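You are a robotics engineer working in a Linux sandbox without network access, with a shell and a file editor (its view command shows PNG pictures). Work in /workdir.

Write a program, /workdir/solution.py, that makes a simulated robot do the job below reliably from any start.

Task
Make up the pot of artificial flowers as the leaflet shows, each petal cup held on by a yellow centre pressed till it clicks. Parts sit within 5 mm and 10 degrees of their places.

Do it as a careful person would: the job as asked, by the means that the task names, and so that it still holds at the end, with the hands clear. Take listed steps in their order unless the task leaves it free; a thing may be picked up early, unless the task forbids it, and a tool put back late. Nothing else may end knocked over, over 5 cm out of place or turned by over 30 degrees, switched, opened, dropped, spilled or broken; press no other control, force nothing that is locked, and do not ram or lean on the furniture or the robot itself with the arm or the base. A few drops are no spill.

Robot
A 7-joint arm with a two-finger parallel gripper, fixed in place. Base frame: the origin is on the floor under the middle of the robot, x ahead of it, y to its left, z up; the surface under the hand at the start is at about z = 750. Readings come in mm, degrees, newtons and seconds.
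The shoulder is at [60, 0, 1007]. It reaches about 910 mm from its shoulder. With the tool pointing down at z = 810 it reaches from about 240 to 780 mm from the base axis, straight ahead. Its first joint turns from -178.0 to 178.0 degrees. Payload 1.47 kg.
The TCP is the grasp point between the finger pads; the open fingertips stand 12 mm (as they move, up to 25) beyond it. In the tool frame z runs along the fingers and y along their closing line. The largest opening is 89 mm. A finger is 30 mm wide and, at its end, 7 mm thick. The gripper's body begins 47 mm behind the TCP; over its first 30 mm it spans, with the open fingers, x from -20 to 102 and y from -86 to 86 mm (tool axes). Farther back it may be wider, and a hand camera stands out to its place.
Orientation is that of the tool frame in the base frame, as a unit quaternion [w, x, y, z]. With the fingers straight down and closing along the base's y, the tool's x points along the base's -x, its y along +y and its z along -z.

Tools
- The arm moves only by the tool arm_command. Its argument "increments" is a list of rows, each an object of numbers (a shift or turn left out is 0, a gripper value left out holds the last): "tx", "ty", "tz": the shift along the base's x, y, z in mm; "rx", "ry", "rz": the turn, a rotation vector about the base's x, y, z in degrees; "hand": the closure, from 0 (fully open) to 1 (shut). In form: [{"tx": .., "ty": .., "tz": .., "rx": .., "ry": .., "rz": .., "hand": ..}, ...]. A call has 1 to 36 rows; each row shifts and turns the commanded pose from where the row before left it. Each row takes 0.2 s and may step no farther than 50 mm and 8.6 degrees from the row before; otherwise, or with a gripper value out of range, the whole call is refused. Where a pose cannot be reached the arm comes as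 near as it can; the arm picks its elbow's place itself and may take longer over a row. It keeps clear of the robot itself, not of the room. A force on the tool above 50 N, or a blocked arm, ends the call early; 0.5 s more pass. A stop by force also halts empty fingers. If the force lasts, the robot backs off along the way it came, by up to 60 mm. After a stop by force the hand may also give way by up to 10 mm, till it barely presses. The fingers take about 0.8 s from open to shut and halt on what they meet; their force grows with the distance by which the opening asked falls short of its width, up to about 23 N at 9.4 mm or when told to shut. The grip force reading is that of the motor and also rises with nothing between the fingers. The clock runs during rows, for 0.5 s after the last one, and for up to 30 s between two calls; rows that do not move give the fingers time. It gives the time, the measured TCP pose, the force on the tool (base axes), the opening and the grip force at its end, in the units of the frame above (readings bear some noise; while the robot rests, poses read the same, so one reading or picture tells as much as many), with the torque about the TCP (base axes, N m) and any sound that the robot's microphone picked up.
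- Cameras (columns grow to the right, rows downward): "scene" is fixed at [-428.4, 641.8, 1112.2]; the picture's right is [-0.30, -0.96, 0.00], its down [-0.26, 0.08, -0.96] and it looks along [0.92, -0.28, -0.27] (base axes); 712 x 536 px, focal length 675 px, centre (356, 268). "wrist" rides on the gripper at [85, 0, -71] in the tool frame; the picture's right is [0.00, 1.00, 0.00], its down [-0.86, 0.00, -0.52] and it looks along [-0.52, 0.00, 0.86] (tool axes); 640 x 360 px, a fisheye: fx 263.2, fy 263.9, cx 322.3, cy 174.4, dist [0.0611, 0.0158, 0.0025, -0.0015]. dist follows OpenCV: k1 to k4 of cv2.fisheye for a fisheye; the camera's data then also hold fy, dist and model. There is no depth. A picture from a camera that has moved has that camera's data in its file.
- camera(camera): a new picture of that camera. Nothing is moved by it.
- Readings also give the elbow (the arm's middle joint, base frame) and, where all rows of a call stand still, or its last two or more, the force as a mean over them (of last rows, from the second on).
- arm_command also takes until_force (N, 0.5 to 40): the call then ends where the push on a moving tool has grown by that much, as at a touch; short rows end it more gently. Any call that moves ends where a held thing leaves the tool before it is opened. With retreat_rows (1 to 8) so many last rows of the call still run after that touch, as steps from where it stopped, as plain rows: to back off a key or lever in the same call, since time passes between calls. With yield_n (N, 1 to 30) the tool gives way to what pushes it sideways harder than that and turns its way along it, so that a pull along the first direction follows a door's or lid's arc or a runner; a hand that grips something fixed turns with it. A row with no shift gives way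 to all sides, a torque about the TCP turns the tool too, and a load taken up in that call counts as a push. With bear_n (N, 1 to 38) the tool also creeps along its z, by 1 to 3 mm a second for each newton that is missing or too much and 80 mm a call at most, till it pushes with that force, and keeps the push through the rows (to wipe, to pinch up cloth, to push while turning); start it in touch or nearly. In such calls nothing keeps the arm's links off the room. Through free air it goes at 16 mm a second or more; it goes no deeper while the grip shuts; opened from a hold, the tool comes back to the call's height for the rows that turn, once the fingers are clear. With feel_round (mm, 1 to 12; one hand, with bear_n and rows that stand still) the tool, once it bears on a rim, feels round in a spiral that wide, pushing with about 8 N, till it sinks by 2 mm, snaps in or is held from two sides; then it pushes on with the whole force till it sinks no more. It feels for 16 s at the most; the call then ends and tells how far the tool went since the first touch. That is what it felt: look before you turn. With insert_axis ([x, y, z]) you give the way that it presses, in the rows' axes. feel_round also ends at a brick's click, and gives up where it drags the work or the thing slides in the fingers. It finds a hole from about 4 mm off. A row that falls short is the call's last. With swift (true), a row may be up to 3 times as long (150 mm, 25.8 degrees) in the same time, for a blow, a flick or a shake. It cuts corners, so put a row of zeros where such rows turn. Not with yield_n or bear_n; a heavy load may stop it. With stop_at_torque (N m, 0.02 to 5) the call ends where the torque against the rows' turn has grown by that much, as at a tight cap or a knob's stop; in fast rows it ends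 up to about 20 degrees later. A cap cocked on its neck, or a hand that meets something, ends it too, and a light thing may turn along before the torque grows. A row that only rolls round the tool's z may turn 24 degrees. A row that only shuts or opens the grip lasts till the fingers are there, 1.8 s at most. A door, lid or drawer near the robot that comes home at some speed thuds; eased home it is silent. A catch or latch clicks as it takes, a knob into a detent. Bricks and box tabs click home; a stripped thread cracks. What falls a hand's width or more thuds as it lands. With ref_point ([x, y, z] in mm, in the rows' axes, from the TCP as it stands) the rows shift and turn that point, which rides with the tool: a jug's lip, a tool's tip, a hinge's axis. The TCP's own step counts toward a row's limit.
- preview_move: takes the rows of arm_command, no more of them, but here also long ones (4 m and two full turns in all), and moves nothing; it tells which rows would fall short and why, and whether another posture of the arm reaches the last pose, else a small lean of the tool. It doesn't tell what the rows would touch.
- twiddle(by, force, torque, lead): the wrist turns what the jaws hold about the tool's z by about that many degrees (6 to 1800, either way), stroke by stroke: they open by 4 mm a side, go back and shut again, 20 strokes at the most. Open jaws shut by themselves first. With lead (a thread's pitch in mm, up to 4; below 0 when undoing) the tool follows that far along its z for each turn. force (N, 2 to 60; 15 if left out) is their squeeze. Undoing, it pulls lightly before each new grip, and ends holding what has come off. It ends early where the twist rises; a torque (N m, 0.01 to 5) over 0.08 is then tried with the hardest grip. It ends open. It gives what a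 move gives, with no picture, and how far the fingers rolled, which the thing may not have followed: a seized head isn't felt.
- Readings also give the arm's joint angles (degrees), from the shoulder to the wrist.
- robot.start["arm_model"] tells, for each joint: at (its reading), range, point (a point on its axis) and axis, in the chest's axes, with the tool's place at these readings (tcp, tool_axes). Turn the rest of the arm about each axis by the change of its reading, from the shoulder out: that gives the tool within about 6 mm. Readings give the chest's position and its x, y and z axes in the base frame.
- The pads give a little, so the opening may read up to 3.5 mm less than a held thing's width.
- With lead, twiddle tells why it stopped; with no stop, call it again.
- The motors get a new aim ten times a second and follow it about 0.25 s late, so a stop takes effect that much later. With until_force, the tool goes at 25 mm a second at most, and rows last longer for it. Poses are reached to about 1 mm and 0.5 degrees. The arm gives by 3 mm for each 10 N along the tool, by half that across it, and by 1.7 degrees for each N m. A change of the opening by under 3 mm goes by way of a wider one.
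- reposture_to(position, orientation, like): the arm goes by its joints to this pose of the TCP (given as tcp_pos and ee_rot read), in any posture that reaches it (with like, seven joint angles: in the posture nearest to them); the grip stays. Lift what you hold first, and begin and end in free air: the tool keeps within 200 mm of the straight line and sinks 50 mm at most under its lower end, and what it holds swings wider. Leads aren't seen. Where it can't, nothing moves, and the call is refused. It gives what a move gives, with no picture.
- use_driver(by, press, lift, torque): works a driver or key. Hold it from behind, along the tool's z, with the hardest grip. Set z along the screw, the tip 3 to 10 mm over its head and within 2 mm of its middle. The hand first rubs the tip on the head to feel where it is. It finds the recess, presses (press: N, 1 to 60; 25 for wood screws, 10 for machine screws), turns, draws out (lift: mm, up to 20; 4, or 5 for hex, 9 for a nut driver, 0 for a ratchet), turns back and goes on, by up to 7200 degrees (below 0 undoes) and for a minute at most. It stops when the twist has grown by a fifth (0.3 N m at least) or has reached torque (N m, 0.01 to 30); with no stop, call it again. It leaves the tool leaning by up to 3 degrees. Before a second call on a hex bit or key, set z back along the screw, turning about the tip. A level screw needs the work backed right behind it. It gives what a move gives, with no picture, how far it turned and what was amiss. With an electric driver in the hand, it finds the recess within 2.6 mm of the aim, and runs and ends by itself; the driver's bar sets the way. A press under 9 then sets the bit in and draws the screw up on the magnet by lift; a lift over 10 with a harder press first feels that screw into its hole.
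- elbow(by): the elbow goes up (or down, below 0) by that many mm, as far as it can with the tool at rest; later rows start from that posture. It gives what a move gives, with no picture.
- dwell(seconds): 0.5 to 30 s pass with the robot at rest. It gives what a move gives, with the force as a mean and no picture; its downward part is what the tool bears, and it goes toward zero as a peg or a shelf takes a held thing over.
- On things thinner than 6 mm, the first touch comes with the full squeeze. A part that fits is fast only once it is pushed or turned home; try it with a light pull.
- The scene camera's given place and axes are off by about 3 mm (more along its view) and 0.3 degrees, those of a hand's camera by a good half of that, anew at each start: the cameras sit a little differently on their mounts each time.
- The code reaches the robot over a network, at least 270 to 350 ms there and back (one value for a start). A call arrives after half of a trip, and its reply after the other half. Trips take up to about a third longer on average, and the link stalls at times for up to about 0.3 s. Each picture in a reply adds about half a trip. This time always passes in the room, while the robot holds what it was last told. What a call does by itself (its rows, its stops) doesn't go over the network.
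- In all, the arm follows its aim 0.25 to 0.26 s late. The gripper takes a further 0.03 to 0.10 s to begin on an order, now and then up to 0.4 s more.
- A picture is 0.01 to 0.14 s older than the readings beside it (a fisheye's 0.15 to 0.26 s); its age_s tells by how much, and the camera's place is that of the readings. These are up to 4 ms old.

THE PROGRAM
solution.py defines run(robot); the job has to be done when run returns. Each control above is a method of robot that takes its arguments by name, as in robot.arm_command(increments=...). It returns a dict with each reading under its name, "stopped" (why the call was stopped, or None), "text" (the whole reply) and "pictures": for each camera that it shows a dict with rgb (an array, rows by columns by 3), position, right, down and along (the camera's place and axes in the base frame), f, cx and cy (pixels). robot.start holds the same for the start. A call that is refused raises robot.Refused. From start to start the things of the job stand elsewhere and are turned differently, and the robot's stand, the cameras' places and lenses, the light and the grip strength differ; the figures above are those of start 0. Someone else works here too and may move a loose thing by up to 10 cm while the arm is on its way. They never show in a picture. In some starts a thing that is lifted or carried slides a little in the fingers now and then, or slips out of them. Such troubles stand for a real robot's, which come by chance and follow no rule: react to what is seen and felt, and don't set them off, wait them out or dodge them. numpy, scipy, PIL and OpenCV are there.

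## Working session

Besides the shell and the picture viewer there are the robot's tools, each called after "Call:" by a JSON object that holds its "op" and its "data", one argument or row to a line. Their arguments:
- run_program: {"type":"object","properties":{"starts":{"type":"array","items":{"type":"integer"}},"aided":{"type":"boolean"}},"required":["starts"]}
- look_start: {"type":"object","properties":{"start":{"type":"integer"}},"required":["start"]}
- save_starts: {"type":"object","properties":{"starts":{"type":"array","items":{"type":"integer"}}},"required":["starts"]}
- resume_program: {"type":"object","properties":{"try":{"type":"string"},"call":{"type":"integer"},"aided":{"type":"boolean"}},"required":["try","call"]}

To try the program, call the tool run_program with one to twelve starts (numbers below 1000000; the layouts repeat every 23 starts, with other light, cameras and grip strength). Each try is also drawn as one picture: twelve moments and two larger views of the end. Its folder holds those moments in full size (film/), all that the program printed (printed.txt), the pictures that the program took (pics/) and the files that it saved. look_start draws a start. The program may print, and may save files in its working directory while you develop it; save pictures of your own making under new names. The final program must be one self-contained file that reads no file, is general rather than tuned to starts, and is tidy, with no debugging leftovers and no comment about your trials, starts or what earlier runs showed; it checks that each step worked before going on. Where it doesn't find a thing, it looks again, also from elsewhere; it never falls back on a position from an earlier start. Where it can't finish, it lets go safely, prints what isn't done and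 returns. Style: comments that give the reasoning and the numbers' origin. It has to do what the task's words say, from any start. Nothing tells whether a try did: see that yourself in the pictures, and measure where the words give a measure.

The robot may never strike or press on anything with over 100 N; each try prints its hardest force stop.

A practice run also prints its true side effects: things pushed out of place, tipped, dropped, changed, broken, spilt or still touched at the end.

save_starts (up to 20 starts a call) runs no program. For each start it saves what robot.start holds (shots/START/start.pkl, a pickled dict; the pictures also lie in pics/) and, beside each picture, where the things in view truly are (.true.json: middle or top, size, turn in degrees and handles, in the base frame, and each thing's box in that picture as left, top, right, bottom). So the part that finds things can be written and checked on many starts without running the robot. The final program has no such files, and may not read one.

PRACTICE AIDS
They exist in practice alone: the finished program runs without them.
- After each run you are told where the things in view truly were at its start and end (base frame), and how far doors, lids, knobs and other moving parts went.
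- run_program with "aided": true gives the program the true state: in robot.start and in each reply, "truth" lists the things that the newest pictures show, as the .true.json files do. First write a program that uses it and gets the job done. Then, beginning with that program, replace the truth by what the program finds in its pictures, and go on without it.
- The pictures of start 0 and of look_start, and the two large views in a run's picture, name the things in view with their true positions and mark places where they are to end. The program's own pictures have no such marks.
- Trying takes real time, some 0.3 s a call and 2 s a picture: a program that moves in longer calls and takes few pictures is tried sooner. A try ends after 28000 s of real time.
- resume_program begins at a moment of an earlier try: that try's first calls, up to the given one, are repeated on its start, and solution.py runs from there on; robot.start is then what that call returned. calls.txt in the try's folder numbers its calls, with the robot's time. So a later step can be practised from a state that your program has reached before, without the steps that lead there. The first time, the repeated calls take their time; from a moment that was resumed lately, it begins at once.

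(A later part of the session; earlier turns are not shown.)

```bash
cd /workdir && cat src/f_arm.py
```

```text
# ---------------------------------------------------------------------------------------------------------- the arm

class Setback(Exception):
    """A step went wrong in a way that a new look and another try may mend."""


class Lost(Setback):
    """A thing is not where it was taken to be."""

    def __init__(self, thing, why):
        super().__init__(why)
        self.thing = thing


class Missing(Setback):
    """A thing is nowhere to be seen, so that another try is of no use."""


class Reach:
    """Inverse kinematics for the plain posture (elbow up, third joint at 0), to tell how well a pose can be reached."""

    def __init__(self, start):
        model = start["arm_model"]
        chest = Pose(start["chest position"], np.array(start["chest axes"]).T)
        self.at = np.array(model["at"], float)
        self.points, self.axes = chest.to_world(model["point"]), unit(model["axis"]) @ chest.R.T
        self.tool = chest * Pose(model["tcp"], frame(model["tool_axes"][2], np.array(model["tool_axes"][0])))

    def forward(self, joints):
        """The tool's places and axes for rows of joint angles, and the Jacobians (turns weighted as at 300 mm)."""
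        shift, turned = np.zeros((len(joints), 3)), np.tile(np.eye(3), (len(joints), 1, 1))
        points, axes = [], []
        for point, axis, change in zip(self.points, self.axes, (joints - self.at).T):
            points.append(shift + turned @ point)
            axes.append(turned @ axis)
            turned = turned @ turn(change[:, None] * axis)
            shift = points[-1] - turned @ point
        places = shift + turned @ self.tool.p
        columns = [np.c_[np.cross(axis, places - point), 300 * axis] for point, axis in zip(points, axes)]
        return places, turned @ self.tool.R, np.stack(columns, -1)

    def solve(self, poses):
        """Joint angles for the poses, and a cost: 0 in comfort, rising near a joint's end, a straight elbow or a
        straight wrist, and infinite out of reach."""
        places, axes = np.array([pose.p for pose in poses]), np.array([pose.R for pose in poses])
        wrists = places - WRIST_LENGTH * axes[..., 2] - self.points[0]
        joints = np.tile([0.0, 0, 0, 105, 0, 70, 0], (len(poses), 1))
        joints[:, 0] = bearing(wrists)
        joints[:, 6] = wrap(joints[:, 0] - twist(axes))
        for _ in range(22):
            at, turned, jacobian = self.forward(joints)
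            error = np.c_[places - at, 300 * np.radians(turn_vector(axes @ np.swapaxes(turned, 1, 2)))]
            jacobian[..., 2] = 0
            lifted = np.linalg.solve(jacobian @ np.swapaxes(jacobian, 1, 2) + 100 * np.eye(6), error[..., None])
            step = np.degrees(np.swapaxes(jacobian, 1, 2) @ lifted)[..., 0]
            joints += step / np.maximum(np.abs(step).max(1, keepdims=True) / 25, 1)
            if length(error).max() < 0.5:
                break
        joints = wrap(joints)
        strain = np.max([ramp(joints[:, 3], 45, 18), ramp(joints[:, 3], 168, 180.5), ramp(joints[:, 5], 28, 10),
                         ramp(joints[:, 5], 145, 168), ramp(np.abs(joints[:, 4]), 95, 140),
                         ramp(np.abs(joints[:, 6]), 150, 170), ramp(np.abs(joints[:, 1]), 85, 110)], 0)
        return joints, np.where((length(error) < 1) & (strain < 1), 4 * strain ** 2, np.inf)

    def sweep(self, start, end, step, turn_step, eased=True):
        """Poses on the way between two sets of joint angles, the start left out. Joints that turn evenly stay within
        their ranges, so all of the way is in reach."""
        places, axes, _ = self.forward(np.linspace(start, end, 11))
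        turned = length(turn_vector(axes[1:] @ np.swapaxes(axes[:-1], 1, 2)))
        rows = 10 * max(length(np.diff(places, axis=0)).max() / step, turned.max() / turn_step)
        return list(map(Pose, *self.forward(start + (end - start) * shares(rows, eased)[:, None])[:2]))


def twist(axes):
    """The bearing that the tool's x has once the tool is swung to point straight down."""
    return np.degrees(np.arctan2(axes[..., 1, 0] + axes[..., 0, 1], axes[..., 0, 0] - axes[..., 1, 1]))


def tool_axes(lean, yaw):
    """Tool axes from straight down with x at that bearing, then swung by the level rotation vector `lean`."""
    return turn(lean) @ frame(-UP, heading(yaw))


def shares(rows, eased):
    """How much of a way is done after each row. Easing in and out keeps the lagging arm on the way."""
    count = int(rows * (np.pi / 2 if eased else 1) + 0.999) or 1
    even = np.arange(1, count + 1) / count
    return (1 - cos(180 * even)) / 2 if eased else even


def leg(start, goal, step, turn_step, eased=True):
    """Poses on the straight way from start to goal, the start left out."""
    change = turn_vector(goal.R @ start.R.T)
    return [Pose(start.p + (goal.p - start.p) * share, turn(change * share) @ start.R)
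            for share in shares(max(length(goal.p - start.p) / step, length(change) / turn_step), eased)]


class Arm:
    """Moves and readings. `aim` is the commanded pose, from which the robot counts its rows; `pose` the measured one."""

    def __init__(self, robot):
        self.robot = robot
        self.reach = Reach(robot.start)
        self.holding = False
        self.note(robot.start)
        self.aim = self.pose

    def note(self, reply):
        w, x, y, z = reply["ee_rot"]
        self.pose = Pose(reply["tcp_pos"], Rotation.from_quat([x, y, z, w]).as_matrix())
        self.opening, self.joints = reply["width"], reply["joint angles"]
        self.force, self.elbow = np.array(reply["wrist_force"]), np.array(reply["elbow"])
        self.stopped, self.text = reply["stopped"], reply["text"]

    def call(self, control, **arguments):
        try:
            self.note(getattr(self.robot, control)(**arguments))
        except self.robot.Refused as why:
            raise Setback(f"the robot refused a move ({why})")

    def follow(self, poses, **options):
        """Commands the poses in turn. False if the robot stopped early."""
        for first in range(0, len(poses), 36):
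            start, some = self.aim, poses[first:first + 36]
            changes = [np.r_[b.p - a.p, turn_vector(b.R @ a.R.T)] for a, b in zip([start] + some, some)]
            rows = [dict(zip(("tx", "ty", "tz", "rx", "ry", "rz"), map(float, change))) for change in changes]
            self.call("arm_command", increments=rows, **options)
            self.aim = some[-1]
            if self.stopped:
                # After a touch the commanded pose stays on its line, where the tool has got to.
                way = unit(self.aim.p - start.p)
                touched = "until_force" in options
                self.aim = Pose(start.p + way * (way @ (self.pose.p - start.p)), self.aim.R) if touched else self.pose
            self.check_hold()
            if self.stopped:
                return False
        return True

    def check_hold(self):
        """The thinnest thing to hold is a 4 mm pin, and the pads give by up to 3.5 mm on it."""
        if self.holding and self.opening < 1.5:
            self.holding = False
            raise Setback("it slipped out of the fingers")

    def straight(self, goal, step=12.0):
        """A short move through free air."""
        if not self.follow(leg(self.aim, goal, step, 5.0)):
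            raise Setback(f"the arm was stopped: {self.stopped}")

    def feel(self, goal, step, force):
        """A straight move that ends at a touch, by `step` mm a row (0.2 s). True if nothing was touched."""
        return self.follow(leg(self.aim, goal, step, 2.0, eased=False), until_force=force)

    def settle(self, goal, point, free, tolerance):
        """Nudges until a point (tool frame) is where the goal pose has it, but for an error along `free`. The joints
        stick and slip, so each nudge lands anew within about 1 mm, while the reading is good to 0.1 mm."""
        for _ in range(12):
            error = goal.to_world(point) - self.pose.to_world(point)
            if length(error - free * (free @ error)) < tolerance and length(error) < 1.5:
                break
            self.aim = self.aim.moved(-0.6 * error)
            self.follow([goal])
            tolerance += 0.03

    def grip(self, opening):
        closure = float(np.clip(1 - opening / FULL_OPENING, 0, 1))
        self.call("arm_command", increments=[{"hand": closure}])

    def raise_elbow(self):
        """The elbow drifts sideways from move to move. It is brought up again before it gets near things or takes a
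        joint to its end."""
        shoulder = self.reach.points[1]
        line = self.pose.along(-WRIST_LENGTH) - shoulder
        if angle(np.cross(line, self.elbow - shoulder), np.cross(line, UP)) > 30:
            self.call("elbow", by=150)

    def swing_to(self, goal):
        """Goes by the joints into the plain posture. The path is not known, so both ends have to be high."""
        joints, _ = self.reach.solve([goal])
        x, y, z, w = map(float, Rotation.from_matrix(goal.R).as_quat())
        self.call("reposture_to", position=goal.p.tolist(), orientation=[w, x, y, z], like=joints[0].tolist())
        self.aim = self.pose if self.stopped else goal
        self.check_hold()


class Room:
    """The free space round the known things, to check poses of the hand and of what it holds."""
    FAR = 20.0

    def __init__(self, scene, without=()):
        self.scene = scene
        balls = [np.array([[0, 0, 0, 0.0]])] + [thing.balls() for thing in scene.things if thing not in without]
        if scene.leaflet:
            # The face is checked as a plane; its rim could reach in between the corners of the hand's boxes.
            share = np.linspace(0, 1, 50)[:, None]
            top, side = leaning(LEAFLET_LEAN, 0) * LEAFLET_SLOPE, heading(90) * LEAFLET_HALF
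            rim = np.r_[top * share + side, top * share - side, top + side * (2 * share - 1)]
            balls.append(np.c_[scene.leaflet.pose.to_world(rim), np.full(len(rim), 4.0)])
        self.balls = np.concatenate(balls)
        self.tree = cKDTree(self.balls[:, :3])

    def flat_gap(self, points, radii=0.0):
        """The gap to the table, the mat and the leaflet. The ground's height is known best, so it counts 4 mm more."""
        ground = np.where(self.scene.beyond_mat(points) < 4, MAT_Z, TABLE_Z)
        gaps = points[:, 2] - ground + 4
        if self.scene.leaflet:
            gaps = np.minimum(gaps, self.scene.before_leaflet(points) - 3)
        return (gaps - radii).min()

    def hand_gap(self, tool, opening):
        boxes = hand_boxes(opening)
        local = tool.to_local(self.balls[:, :3])
        local[:, 1] = np.abs(local[:, 1])
        near = ((local > boxes[:, 0].min(0) - self.FAR) & (local < boxes[:, 1].max(0) + self.FAR)).all(1)
        beyond = np.maximum(boxes[:, 0] - local[near, None], local[near, None] - boxes[:, 1])
        gaps = length(np.maximum(beyond, 0)) + np.minimum(beyond.max(-1), 0) - self.balls[near, 3:]
        return min(gaps.min(initial=self.FAR), self.flat_gap(tool.to_world(box_corners(boxes).reshape(-1, 3))))

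    def part_gap(self, kind, pose):
        points, radii = pose.to_world(kind.balls[:, :3]), kind.balls[:, 3]
        distances, which = self.tree.query(points)
        return min((distances - radii - self.balls[which, 3]).min(), self.flat_gap(points, radii), self.FAR)
```

```bash
cd /workdir && sed -n 1,290p src/g_worker.py
```

```text
# ---------------------------------------------------------------------------------------------------------- handling

class Hold:
    """A way to hold a part. The pads pinch it `height` above its foot, where it is `width` wide; that point lies
    `across` from the pads' middle line and `depth` from their tips. The foot points `slant` degrees off the fingers'
    direction, toward the camera. The fingers come and go `play` wider than the part, and have got it if they shut to
    within `leeway` of its width."""

    def __init__(self, height, width, slant, across, depth, play, cost, leeway):
        self.height, self.width, self.play, self.cost, self.leeway = height, width, play, cost, leeway
        self.pinch = np.array([across, 0, tip_reach(width) - depth])
        foot = np.array([sin(slant), 0, cos(slant)])
        self.pose = Pose(self.pinch + foot * height, frame(-foot, np.array([cos(slant), 0, -sin(slant)])))
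        self.name = (height, int(slant), across, depth, play)  #dev


def holds(height, width, slants, acrosses, depth, cost=0.0, leeway=4.0):
    """Holds at one height. The first slant and offset are the best liked, and ample play is liked better than little."""
    return [Hold(height, width, slant, across, depth, play, cost + 0.3 * i + 0.4 * j + 0.8 * k, leeway)
            for i, slant in enumerate(slants) for j, across in enumerate(acrosses) for k, play in enumerate((14, 8, 5))]


# To be put in, a part is held near its top, so that the fingers stay above what is in the pot already, and with its foot
# in the camera's view. A centre is pinched with a corner of the pads: their whole width would wedge in the cup's rim
# as they open. If it reads any thinner than it is, it has been caught by its rounded top.
HOLDS = {
    BLOCK: holds(28, 58, (0,), (0, 10, -10), 6),
    SPRIG: holds(96, 12, (45, 55, 35, 65), (9,), 6),
    STEM: holds(110, 14, (0, 15, -15), (0,), 12) + holds(110, 14, (50, 60, 40), (-12,), 4, 1.0),
    SPIKE: holds(155, 15, (0, 15, -15), (0,), 9) + holds(150, 15, (45, 38, 49), (-12,), 4, 1.0),
    CUP: holds(17, 48, (0,), (0,), 10) + holds(17, 48, (-10, -20), (0,), 10, 1.0),
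    CENTRE: holds(20, 12.3, (-15, -22), (-8,), 3.5, leeway=0.7) + holds(20, 12.3, (15, 22), (8,), 3.5, 1.5, leeway=0.7)}
# What lies on its side is taken at a slant and tipped up; past 40 degrees toward it, the camera would meet the mat.
UPENDING_HOLDS = {CENTRE: holds(20, 12.3, (35, 28, 40), (-11.5,), 4), BLOCK: holds(24, 58, (-55, 35, -63, 28), (0,), 6)}
# Holds that serve only to carry a part to a free spot, from where it can be taken as above.
ACROSS_SPRIG = np.array([77, 95, 60, 110, 45, 130])
SHIFTING_HOLDS = {
    BLOCK: UPENDING_HOLDS[BLOCK] + holds(26, 58, (20, -20), (0,), 10) + holds(10, 58, (125, -145), (0,), 6)
    + holds(17, 58, (90, -90, 70, -70, 110, -110), (0,), 0) + holds(6, 58, (180,), (0,), 6),
    SPRIG: [hold for side in (1, -1) for hold in
            holds(96, 12, side * ACROSS_SPRIG[:-1], (side * 10,), 5) + holds(36, 6, side * ACROSS_SPRIG, (side * -11,), 4)
            + holds(26, 6, side * ACROSS_SPRIG, (side * -10, 0), 4, 0.3) + holds(26, 6, side * ACROSS_SPRIG, (side * 10,), 4, 4.0)
            + holds(9, 6, side * ACROSS_SPRIG, (10, -10), 4, 1.5)],
    STEM: holds(110, 14, (88, -88), (0, 10, -10), 5) + holds(65, 6, (88, -88), (0,), 2)
    + holds(25, 6, (88, -88), (0,), 2, 1.0),
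    SPIKE: holds(140, 15, (88, -88), (0, 10, -10), 5) + holds(95, 6, (88, -88), (0,), 2, 1.0),
    CUP: holds(17, 48, (0, 15, -15, 30, -30, 45, -45), (0,), 10) + holds(14, 48, (125, 118), (-10,), 4)
    + holds(14, 48, (-145,), (10,), 4, 0.5),
    CENTRE: UPENDING_HOLDS[CENTRE] + holds(18, 12.3, (0, 15, -15, 30, -30), (0,), 6)
    + holds(12, 12.3, (90, -90), (0, 10, -10), 4.5, 1.0) + holds(12, 12.3, (60, -120, -145, -155), (-11.5,), 4, 1.5)
    + holds(7, 12.3, (180, -160), (-8,), 4)}
# The tilts at which a part may be let go, and those at which it then comes to rest. A cup's weight is low, so that it
# rolls back onto its base from its side; a centre that stands on its head is left to topple.
LETTING_GO = {BLOCK: {0: 0, 90: 90}, SPRIG: {78: 78}, STEM: {88: 88}, SPIKE: {88: 88}, CUP: {0: 0, 88: 0},
              CENTRE: {0: 0, 90: 90, 125: 90}}


def tightness(gap, ample):
    """The cost of a gap: nothing if it is ample, and infinite under 1 mm."""
    return np.inf if gap < 1 else 5 * ramp(gap, ample, 1) ** 2


def way_out(pose):
    """A standing part comes and goes along itself, a lying one straight up."""
    return pose.z if pose.z[2] > 0.7 else UP


def set_on_mat(kind, spot, axes):
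    """The pose of a part with these axes that touches the mat, its middle over the spot."""
    pose = Pose(spot - axes[:, 2] * kind.height / 2, axes)
    return pose.moved(UP * (MAT_Z - (pose.to_world(kind.balls[:, :3])[:, 2] - kind.balls[:, 3]).min()))


def tools_round(kind, pose, held, step):
    """The tool's poses with a part at `pose`, rolled round the part's axis; `held` is the part in the tool frame. The
    fingers point downward by 20 degrees at the least."""
    if kind.round:
        pose = Pose(pose.p, frame(pose.z, UP if abs(pose.z[2]) < 0.995 else EAST))
    rolls, tool = pose.R @ turn(UP * np.arange(0, 360, step if kind.round else kind.symmetry)[:, None]), held.inverse()
    return [Pose(pose.p + axes @ tool.p, axes @ tool.R) for axes in rolls if axes[2] @ tool.z < -sin(20)]


class Worker:
    """Looks at things, picks them up and puts them down, clear of all else."""

    def __init__(self, robot):
        self.robot, self.arm = robot, Arm(robot)
        camera = robot.start["pictures"]["wrist"]
        self.mount = self.arm.pose.inverse() * Pose(camera["position"],
                                                    np.array([camera[axis] for axis in ("right", "down", "along")]).T)
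        self.white = np.array([1.0, 1.0, 0.92])         # indoor light, until the mat has been seen
        self.scene = None
        self.held = self.hold = self.in_hand = None     # the thing, how it was taken, its pose in the tool frame
        self.failures = []                              # tool poses at which a move or a grasp went wrong

    # ---- moving

    def gap(self, room, tool):
        gap = room.hand_gap(tool, self.arm.opening)
        return min(gap, room.part_gap(self.held.kind, tool * self.in_hand)) if self.held else gap

    def cheapest(self, options, penalty, away=None):
        """The best of (cost, tool pose, ...) options, with reach, earlier failures and `penalty(option)` added:
        (cost, option). The pose has to be in reach also when it is shifted by `away(option)`."""
        best, options = (np.inf, None), sorted(options, key=lambda option: option[0])
        while options and options[0][0] < best[0]:
            some, options = options[:60], options[60:]
            tools = [option[1] for option in some] + [option[1].moved(away(option)) for option in some if away]
            strains = self.arm.reach.solve(tools)[1] + [self.failure_cost(tool) for tool in tools]
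            costs = [option[0] for option in some] + strains.reshape(-1, len(some)).max(0)
            for number in np.argsort(costs):
                if costs[number] >= best[0]:
                    break
                best = min(best, (costs[number] + penalty(some[number]), some[number]), key=lambda b: b[0])
        return best

    def failure_cost(self, tool):
        """What went wrong once may be chance, so it is not ruled out; but other ways are tried first."""
        return 4.0 * sum(length(tool.p - old.p) < 25 and np.sum(tool.R * old.R) > 1 + 2 * cos(25)
                         for old in self.failures)

    def detour(self, tool):
        """A small cost for leaning the tool and for turning it far from how it stands."""
        cosines = np.clip([-tool.z[2], (np.sum(tool.R * self.arm.aim.R) - 1) / 2], -1, 1)
        return np.degrees(np.arccos(cosines)) @ [1 / 70, 1 / 250]

    def clear_route(self, goal, ample):
        """Sets of joint angles that lead to the goal, with an `ample` gap to all things, or near the ends nearly as
        much as they have. Ways grow from both ends until they meet: first straight up, then by random steps."""
        arm, room, ends = self.arm, Room(self.scene, [self.held]), (self.arm.aim, goal)
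        gaps = [self.gap(room, end) - 2 for end in ends]

        def clear(start, end):
            return all(self.gap(room, pose) >= min([ample] + [gap for at, gap in zip(ends, gaps)
                                                              if length(pose.p - at.p) < 130])
                       for pose in arm.reach.sweep(start, end, 12, 5, eased=False)[::-1])

        joints = arm.reach.solve(ends)[0]
        joints[0, 6] = arm.joints[6] + wrap(joints[0, 6] - arm.joints[6])
        if length(arm.reach.forward(joints[:1])[0][0] - arm.aim.p) > 3:
            return None
        if clear(*joints):
            return list(joints)
        ways = [[([each], end)] for each, end in zip(joints, ends)]
        for number in range(200):
            grown, others = ways[number % 2], ways[1 - number % 2]
            if number < 20:
                way, pose = grown[0]
                pose = pose.moved(UP * (max(end.p[2] for end in ends) + 30 * (number // 2) - pose.p[2]))
            else:
                way, pose = grown[RANDOM.integers(len(grown))]
                pose = pose.moved(RANDOM.normal(0, 45, 3) + UP * 40 - heading(bearing(pose.p)) * 15)
            (via,), (strain,) = arm.reach.solve([pose])
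            if strain < np.inf and len(way) < 4 and clear(way[-1], via):
                grown.append((way + [via], pose))
                for other, _ in others[:-4:-1]:
                    if clear(via, other[-1]):
                        return (way + [via] + other[::-1])[::-1 if number % 2 else 1]
        return None

    def travel(self, goal):
        """Goes to a pose by a clear route; where the arm falls short, once more from its plain posture."""
        arm = self.arm
        arm.raise_elbow()
        for _ in range(2):
            route = self.clear_route(goal, 14) or self.clear_route(goal, 6)
            if route:
                poses = [pose for start, end in zip(route, route[1:]) if np.abs(end - start).max() > 0.2
                         for pose in arm.reach.sweep(start, end, 45, 8.0)]
                if not arm.follow(poses + [goal]):
                    raise Setback(f"the arm was stopped: {arm.stopped}")
                if length(arm.pose.p - goal.p) > 2.5:
                    arm.aim = arm.pose
                    if length(arm.pose.p - goal.p) < 15:
                        arm.straight(goal)
                if length(arm.pose.p - goal.p) < 4 and length(turn_vector(arm.pose.R @ goal.R.T)) < 2:
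                    return
            log("travel: reposture", bool(route), goal.p, arm.pose.p, arm.joints)  #dev
            self.failures.append(goal)
            self.stand_over(bearing(goal.p))
        raise Setback("there is no clear way there")

    def stand_over(self, toward):
        """Rises above all that is on the table (the leaflet ends at z = 1020) and takes the plain posture, looking down
        on the table at that bearing."""
        arm = self.arm
        arm.aim = arm.pose
        height = 1110 + (self.held.kind.height if self.held else 0) / 2
        if arm.pose.p[2] < height:
            arm.straight(arm.aim.moved(UP * min(height - arm.pose.p[2], 100)), 40)
            level = arm.pose.p[:2] * np.clip(length(arm.pose.p[:2]), 380, 620) / length(arm.pose.p[:2])
            arm.straight(Pose([*level, height], arm.aim.R), 40)
        arm.swing_to(Pose(heading(toward) * 510 + UP * height, tool_axes(heading(toward - 90) * 24, toward)))

    # ---- looking

    def picture(self):
        """A picture from where the arm rests. The camera's place is reckoned from the tool's, which the rows steer."""
        data = self.robot.camera(camera="wrist")["pictures"]["wrist"]
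        return Picture(data, self.arm.pose, self.arm.opening, self.white, self.mount)

    def look(self, target, distance, slant, sides, yaw=None):
        """A picture of a point from about that distance and slant, from one of the bearings `sides`. The point shows
        above the fingers; with a short part in them, above that too, and with a long one, beside it."""
        beside = bool(self.held) and self.held.kind.long
        aim = turn([18 * beside, 0, 0]) @ turn([0, CAMERA_PITCH - (22 if self.held else 8), 0])
        options = []
        for farther, steeper, aside in [(0, 0, 0), (0, 0, 25), (0, 0, -25), (0, 12, 0), (50, 0, 0), (60, 15, 40),
                                        (60, 15, -40), (130, slant, 0)]:
            for side in sides:
                out = leaning(max(slant - steeper, 0), side + aside)
                for facing in np.arange(0, 360, 30.0):
                    axes = frame(-out, heading(facing)) @ aim
                    tool = Pose(target + out * (distance + farther) - axes @ CAMERA_AT, axes)
                    cost = farther / 40 + steeper / 12 + abs(aside) / 35 + self.detour(tool)
                    options.append((cost + (0 if yaw is None else abs(wrap(facing - yaw)) / 20), tool))
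        room = Room(self.scene, [self.held])
        _, best = self.cheapest(options, lambda option: tightness(self.gap(room, option[1]) - 9, 10))
        if best is None:
            raise Setback("there is no clear place to look from")
        self.travel(best[1])
        return self.picture()

    def survey(self, spread=0.0, shift=0.0):
        """Eight pictures from 330 mm over the mat, in two rows; they overlap so that several show each place."""
        mat, pictures = self.scene.mat.pose, []
        spots = [(-140, y) for y in (300, 100, -100, -300)] + [(50, y) for y in (-300, -100, 100, 300)]
        if mat.to_local(self.arm.pose.p)[1] < 0:
            spots = [(x, -y) for x, y in spots]
        for x, y in spots:
            options = []
            for lean in (24, 16, 8, 32, 0):
                for inward in (0, 0.15, 0.3, 0.5):
                    axes = tool_axes(heading(mat.yaw - 90) * lean, mat.yaw)
                    at = mat.to_world(np.array([x + np.sign(x) * spread, y + shift, 0]) * (1 - inward) + UP * 330)
                    options.append((abs(lean - 24) / 16 + inward * 5, Pose(at - axes @ CAMERA_AT, axes)))
            room = Room(self.scene, [self.held])
            _, best = self.cheapest(options, lambda option: tightness(self.gap(room, option[1]) - 9, 10))
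            if best:
                self.travel(best[1])
                pictures.append(self.picture())
        return pictures

    def inspect(self, thing):
        """Fits a loose thing anew in close pictures from two sides, since older ones may show it where it no longer is.
        A long part that lies is seen from its flanks, a short one from over its ends, a cup from over its opening.
        Where it turns out to rest otherwise than was thought, the pictures are taken again."""
        scene, kind = self.scene, thing.kind
        for _ in range(3):
            before = Thing(kind, thing.pose)
            slant, toward, sides = (30 if kind.long or kind is CENTRE else 20), bearing(thing.middle), ([0, 180], [90, 270])
            if 15 < thing.tilt < 135:
                toward = bearing(thing.pose.z)
                slant, sides = {CUP: (35, ([30], [-30])), BLOCK: (45, ([180], [0])),
                                CENTRE: (20, ([180], [0]))}.get(kind, (30, ([90], [-90])))
            thing.views = [self.look(thing.pose.along(kind.height * 0.6), 125 + kind.height * 0.5, slant,
                                     toward + np.array(side)) for side in sides]
            scene.fit_resting(thing, thing.views)
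            if not thing.sunk and (thing.score < 0.8 or not kind.long and thing.tilt > 45):
                other = scene.explain(kind, thing.middle, thing.views)
                if other and other.score > thing.score + 0.03 and scene.borne_out(other, thing.views, thing):
                    thing.pose, thing.score = other.pose, other.score
            if kind is CENTRE and wrong_way_round(thing, thing.views):
                thing.pose = thing.upended().pose
            log("inspect", thing, "moved", thing.middle - before.middle, "scores", [match(thing, [p]) for p in thing.views])  #dev
            if not self.shows(thing, thing.views):
                raise Lost(thing, f"the {kind.name} is not where it was taken to be")
            if abs(thing.pose.z @ before.pose.z) > cos(25) and length(thing.middle - before.middle) < 20:
                return

    @staticmethod
    def shows(thing, pictures):
        return match(thing, pictures) > 0.85 * LEAST_SCORE[thing.kind]

    # ---- planning

    def placing(self, kind, in_hand, opening, seats, without):
        """The best tool pose that puts a part so held on one of the (cost, pose) seats: (cost, (cost, tool, seat))."""
        room = Room(self.scene, without)
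        options = [(cost + angle(tool.z, -UP) / 50 + self.facing_cost(kind, tool, seat), tool, seat)
                   for cost, seat in seats for tool in tools_round(kind, seat, in_hand, 15.0)]

        def penalty(option):
            _, tool, seat = option
            return tightness(min(room.hand_gap(tool.moved(way_out(seat) * up), opening) for up in (0, 25, 55)), 10)
        return self.cheapest(options, penalty, lambda option: way_out(option[2]) * 55)

    @staticmethod
```

```bash
cd /workdir && sed -n 290,540p src/g_worker.py
```

```text
    @staticmethod
    def facing_cost(kind, tool, seat):
        """A lying part is laid down with the pads level. From over the pot's middle, the camera sees a side hole past
        the leaves, and the head of the stem in it against the plain mat."""
        if seat.z[2] < 0.75:
            return abs(tool.R[2, 1]) * 5
        return angle(tool.R[:, 0], -seat.z * [1, 1, 0]) / 70 if kind is not SPRIG and seat.z[2] < 0.999 else 0.0

    def picking(self, thing, choices, afterward=lambda hold: 0.0, without=None):
        """The best grasp of a thing, counting what each hold costs `afterward`: (cost, (cost, tool, hold))."""
        room, later = Room(self.scene, [thing, without]), {}
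        options = [(hold.cost + self.detour(tool) + abs(tool.R[2, 1]) * 3, tool, hold)
                   for hold in choices for tool in tools_round(thing.kind, thing.pose, hold.pose, 10.0)]

        def penalty(option):
            _, tool, hold = option
            gap = room.hand_gap(tool, hold.width)
            for back in (0, 15, 30, 50):
                if gap >= 1:
                    gap = min(gap, room.hand_gap(tool.moved(-tool.z * back), hold.width + hold.play))
            if gap < 1:
                return np.inf
            if hold not in later:
                later[hold] = afterward(hold)
            return tightness(gap, 8) + later[hold]
        return self.cheapest(options, penalty, lambda option: -option[1].z * 50)

    def free_seats(self, thing):
        """Poses on the mat's freest spots in which a part can rest and be taken again: (cost, pose)."""
        kind, mat = thing.kind, self.scene.mat.pose
        room = Room(self.scene, [thing])
        spots = level_grid(mat, *(np.arange(40 - h, h - 39, 12.0) for h in MAT_HALF)).reshape(-1, 3)
        free = np.minimum(cKDTree(room.balls[:, :2]).query(spots[:, :2])[0], 70)
        free -= np.abs(length(spots[:, :2]) - 500) / 15
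        seats = []
        for _ in range(7):
            spot = spots[free.argmax()]
            free[length(spots - spot) < 55] = -np.inf
            for tilt, rest in LETTING_GO[kind].items():
                for toward in bearing(-spot) + np.array([0, 35, -35, 70, -70, 105, -105] if tilt else [0]):
                    pose, after = (set_on_mat(kind, spot, frame(leaning(each, toward), UP if each else heading(toward)))
                                   for each in (tilt, rest))
                    cost = tightness(room.part_gap(kind, pose.moved(UP * 12)) - 4, 12)
                    if cost < np.inf:
                        again = UPENDING_HOLDS[kind] if rest == 90 else HOLDS[kind]
                        cost += self.picking(Thing(kind, after), again, without=thing)[0]
                    # A short part is laid on its side only where the hand cannot stand it up.
                    seats.append((cost + 8 * (tilt > 0 and not kind.long), pose))
        seats = sorted((seat for seat in seats if seat[0] < np.inf), key=lambda seat: seat[0])
        return [seat for tilt in LETTING_GO[kind]
                for seat in [seat for seat in seats if abs(angle(seat[1].z, UP) - tilt) < 1][:16]]

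    @staticmethod
    def aligned(kind, tool, in_hand, pose):
        """The tool pose nearest to `tool` that has the part at `pose`, but for a turn that changes nothing."""
        now = tool * in_hand
        turned = swing(now.z, pose.z)
        if not kind.round:
            turned = turn(-pose.z * wrap(bearing(turned @ now.R[:, 0] @ pose.R), kind.symmetry)) @ turned
        return Pose(pose.p - turned @ tool.R @ in_hand.p, turned @ tool.R)

    # ---- taking and leaving

    def grasp(self, thing, tool, hold):
        """Takes a thing, lifts it clear and measures it in the fingers. A last picture from 45 mm off shows whether it
        is still there; that view may be a poor one, so in doubt it is inspected once more."""
        arm, kind = self.arm, thing.kind
        arm.grip(hold.width + hold.play)
        self.travel(tool.moved(-tool.z * 45))
        picture, planned = self.picture(), thing.middle
        log("pregrasp", thing, "scores", [match(thing, [p]) for p in thing.views + [picture]])  #dev
        if self.shows(thing, [picture]):
            self.scene.fit_resting(thing, thing.views + [picture], 0.5)
        else:
            self.inspect(thing)
            if length(thing.middle - planned) > 5:
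                raise Setback(f"the {kind.name} has moved")
            self.travel(tool.moved(-tool.z * 45))
        tool = self.aligned(kind, tool, hold.pose, thing.pose)
        stops = [arm.aim] + [tool.moved(-tool.z * far) for far in (35, 8, 0)]
        way = [pose for a, b, step in zip(stops, stops[1:], (5, 5, 2)) for pose in leg(a, b, step, 2.0, eased=False)]
        back = tool.moved(-tool.z * 45)
        self.failures.append(tool)
        if arm.follow(way, until_force=3):
            arm.settle(tool, hold.pinch, 0 * UP, 0.7 if kind is CENTRE else 1.2)
        elif length(arm.pose.p - tool.p) > 2:
            log("met", hold.name, arm.pose.R.T @ (arm.pose.p - tool.p), arm.pose.R.T @ arm.force)  #dev
            arm.straight(back)
            raise Setback(f"a finger met something on its way to the {kind.name}")
        arm.grip(0)
        log("grasp", hold.name, "width", arm.opening, "force", arm.force, "err", arm.pose.p - tool.p)  #dev
        if abs(arm.opening - hold.width) > hold.leeway:
            arm.grip(hold.width + hold.play)
            arm.straight(back)
            raise Setback(f"the fingers missed the {kind.name}")
        self.failures.pop()
        self.held, self.hold, arm.holding = thing, hold, True
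        # Shutting centres the part between the pads and lines it up with them.
        seen = arm.pose.inverse() * thing.pose
        axes = swing(seen.z, seen.z * [1, 0, 1]) @ seen.R
        self.in_hand = Pose(seen.along(hold.height) * [1, 0, 1] - axes[:, 2] * hold.height, axes)
        self.lift()

    def lift(self):
        """Draws the held part out of its holder, or lifts it the way that clears its neighbours best until it is free."""
        arm, thing = self.arm, self.held
        way = thing.pose.z * (thing.sunk + 14)
        if not thing.sunk:
            room, fars = Room(self.scene, [thing]), np.array([12, 25, 40, 60, 85, 115])
            ways = [UP, *leaning(40, np.arange(0, 360, 45.0))] + [thing.pose.z] * (thing.tilt < 75)
            gaps = np.array([[min(self.gap(room, arm.aim.moved(way * far)), 6) for far in fars] for way in ways])
            best = np.argmax(gaps @ [3, 3, 3, 1, 1, 1] / 12 - 1.2 * np.sign(np.arange(len(ways))))
            way = ways[best] * fars[1:][np.argmax(gaps[best, 1:] > min(gaps[best, 1:].max() - 1, 4))]
        thing.sunk = 0.0
        if not arm.feel(arm.aim.moved(way), 4, 8):
            raise Setback(f"the {thing.kind.name} is caught")

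    def measure_held(self, picture):
        """Fits the held part in a picture: first as it was, then as if it had slid. False if it does not show well. The
        camera lies in the plane between the pads, so of a shift in that plane it sees only the part across its view;
        a larger one is taken to have gone downward."""
        tool, kind, pinch = picture.tool, self.held.kind, picture.tool.to_world(self.hold.pinch)
        y, pose, long = tool.R[:, 1], tool * self.in_hand, kind.long
        small = np.r_[shifts(0.8, unit(np.cross(y, pinch - picture.camera.p))), shifts(0.7, y),
                      turns(1.5 if long else 0.5, y), turns(1.0 if long else 0.5, np.cross(y, pose.z))]
        if not kind.round:
            small = np.r_[small, turns(1.5, pose.z)]
        tries = [Thing(Foot(kind) if long else kind, pose) for _ in range(2)]
        fit(tries[0], [picture], small, pinch, (3.0, 2.0, 1.0), contrast=0.6)
        fit(tries[1], [picture], np.r_[small, shifts(4, unit(UP - y * y[2])), turns(6, y)], pinch, (8.0, 4.0, 2.0, 1.0),
            contrast=0.6)
        best = tries[1] if tries[1].score > tries[0].score + 0.05 else tries[0]
        now = tool.inverse() * best.pose
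        shows = match(Thing(Foot(kind, alone=True), best.pose), [picture], 0.6) if long else best.score
        log("held", best, "foot", now.p - self.in_hand.p, "turn", angle(now.z, self.in_hand.z), [t.score for t in tries], "shows", shows)  #dev
        if shows > 0.3:
            self.in_hand = now
        return shows > 0.3

    def measure_clearly(self):
        """Measures the held part; a long one with nothing but the mat or the table behind its foot."""
        arm, kind, room = self.arm, self.held.kind, Room(self.scene, [self.held])

        def clutter(tool):
            foot = tool.to_world(self.in_hand.p)
            sight = unit(foot - tool.to_world(CAMERA_AT))
            if sight[2] > -0.3:
                return np.inf
            line = foot + sight * np.linspace(0, (TABLE_Z - foot[2]) / sight[2], 20)[:, None]
            edge = abs(self.scene.beyond_mat(line[-1]))
            return tightness(min(room.tree.query(line)[0].min(), edge, self.scene.before_leaflet(line[-1])) - 10, 10)

        if (not kind.long or clutter(arm.pose) < 1) and self.measure_held(self.picture()):
            return
        for nearest_spot in (25, 90):
            options = []
            for shift in level_grid(Pose(0 * UP), *2 * [np.arange(-200, 201, 25.0)]).reshape(-1, 3):
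                for up in (0, 40, 90):
                    if length(shift) >= nearest_spot:
                        options.append(((length(shift) + up) / 60, arm.aim.moved(shift + UP * up)))
            _, best = self.cheapest(options, lambda option: clutter(option[1])
                                    + tightness(self.gap(room, option[1]) - 9, 10))
            if best:
                self.travel(best[1])
            if self.measure_held(self.picture()):
                return
        raise Setback(f"the {kind.name} does not show in the fingers")

    def release(self, play):
        """Opens by `play`, and draws the fingers off along the part and back."""
        arm, thing = self.arm, self.held
        thing.pose = arm.pose * self.in_hand
        self.held, arm.holding = None, False
        arm.grip(arm.opening + play)
        away = unit(way_out(thing.pose) - arm.aim.z)
        arm.feel(arm.aim.moved(away * 16), 4, 3)
        arm.straight(arm.aim.moved(away * 29))

    def put_down(self, seats=None):
        """Sets the held part down by feel on a free spot of the mat. Where the hand cannot lay it flat, it is let go
        with one end on the mat, as nearly flat as may be."""
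        arm, thing, kind = self.arm, self.held, self.held.kind
        seats = seats or self.free_seats(thing)
        leaned = [(cost + 2 + off / 10, set_on_mat(kind, seat.along(kind.height / 2), swing(seat.z, way) @ seat.R))
                  for cost, seat in seats for off in (22, 45)
                  for way in [leaning(abs(angle(seat.z, UP) - off), bearing(seat.z if seat.z[2] < 0.7 else seat.p))]]
        hanging = [(cost + 20, set_on_mat(kind, seat.p, tool_axes(0 * UP, bearing(seat.p)) @ self.in_hand.R))
                   for cost, seat in seats]
        _, best = self.placing(kind, self.in_hand, self.hold.width + 8, seats + leaned + hanging, [thing])
        if best is None:
            raise Setback(f"there is no free spot for the {kind.name}")
        _, tool, seat = best
        self.travel(tool.moved(UP * 25))
        if arm.feel(tool.moved(UP * 7), 4, 2):
            arm.feel(tool.moved(-UP * 8), 1.2, 1.5)
        log("put down", kind.name, seat.p, angle(seat.z, UP), "at", (arm.pose.p - tool.p), bool(arm.stopped))  #dev
        self.release(8)
        thing.pose = seat
        self.inspect(thing)

    def pushes(self, thing):
        """Level pushes of 30 mm that would bring a part to where it can be grasped: (cost, point, direction). A long
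        part swings like a rod on a table, round a point that is the farther off, the nearer its middle it is pushed."""
        kind, pose, room = thing.kind, thing.pose, Room(self.scene, [thing])
        for way in heading(bearing(pose.z) + (np.array([90, -90]) if kind.long else np.arange(0, 360, 45))):
            for off in (-0.35, -0.2, -0.07, 0.07, 0.2, 0.35) if kind.long else (0,):
                point, after = pose.along(kind.height * (0.5 + off)), pose.moved(way * 30)
                if off:
                    pivot = pose.along(kind.height * (0.5 - 0.1 / off))
                    turned = swing((point - pivot) * [1, 1, 0], (point + way * 30 - pivot) * [1, 1, 0])
                    after = Pose(pivot + turned @ (pose.p - pivot), turned @ pose.R)
                if room.part_gap(kind, after) > min(room.part_gap(kind, pose), 0) - 3:
                    cost = self.picking(Thing(kind, after), SHIFTING_HOLDS[kind] + HOLDS[kind], without=thing)[0]
                    yield min(cost, 15), point, way

    def nudge(self, thing):
        """Pushes a part that no grasp gets at with the shut fingertips, 3 mm over the ground."""
        arm, room, others, options = self.arm, Room(self.scene), Room(self.scene, [thing]), []
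        leans = [0 * UP] + [heading(toward) * lean for lean in (20, 40, 58) for toward in range(0, 360, 45)]
        for cost, point, way in self.pushes(thing):
            for axes in [tool_axes(lean, bearing(way) + yaw) for lean in leans for yaw in (90, -90, 0, 180)]:
                for off in range(12, 62, 6):
                    tips = np.r_[(point - way * off)[:2], self.scene.ground(point) + 3 + np.abs(axes[2, :2]) @ [16, 7]]
                    tool = Pose(tips - axes[:, 2] * tip_reach(0), axes)
                    options.append((cost + off / 8 + self.detour(tool), tool, way * (off + 18)))

        def penalty(option):
            _, tool, stroke = option
            gap = Room.FAR
            for where, shift in [(room, -tool.z * far) for far in (0, 15, 30, 50)] \
                    + [(others, stroke * share) for share in (0.33, 0.67, 1)]:
                gap = min(gap, where.hand_gap(tool.moved(shift), 0)) if gap >= 1 else gap
            return tightness(gap, 5)
        _, best = self.cheapest(options, penalty, lambda option: -option[1].z * 50)
        if best is None:
            raise Setback(f"the {thing.kind.name} cannot be grasped where it is")
        _, tool, stroke = best
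        way = unit(stroke)
        log("nudge", best[0], thing.pose.to_local(tool.along(25)), way, angle(tool.z, -UP), room.hand_gap(tool, 0))  #dev
        arm.grip(0)
        self.travel(tool.moved(-tool.z * 45))
        self.failures.append(tool)
        if arm.feel(tool, 4, 3):
            arm.feel(tool.moved(stroke), 2, 2)
            thing.pose = thing.pose.moved(way * 15 * (not arm.stopped))
            arm.straight(arm.aim.moved(-way * 4))
        arm.straight(arm.aim.moved(-tool.z * 45))
        self.inspect(thing)
```

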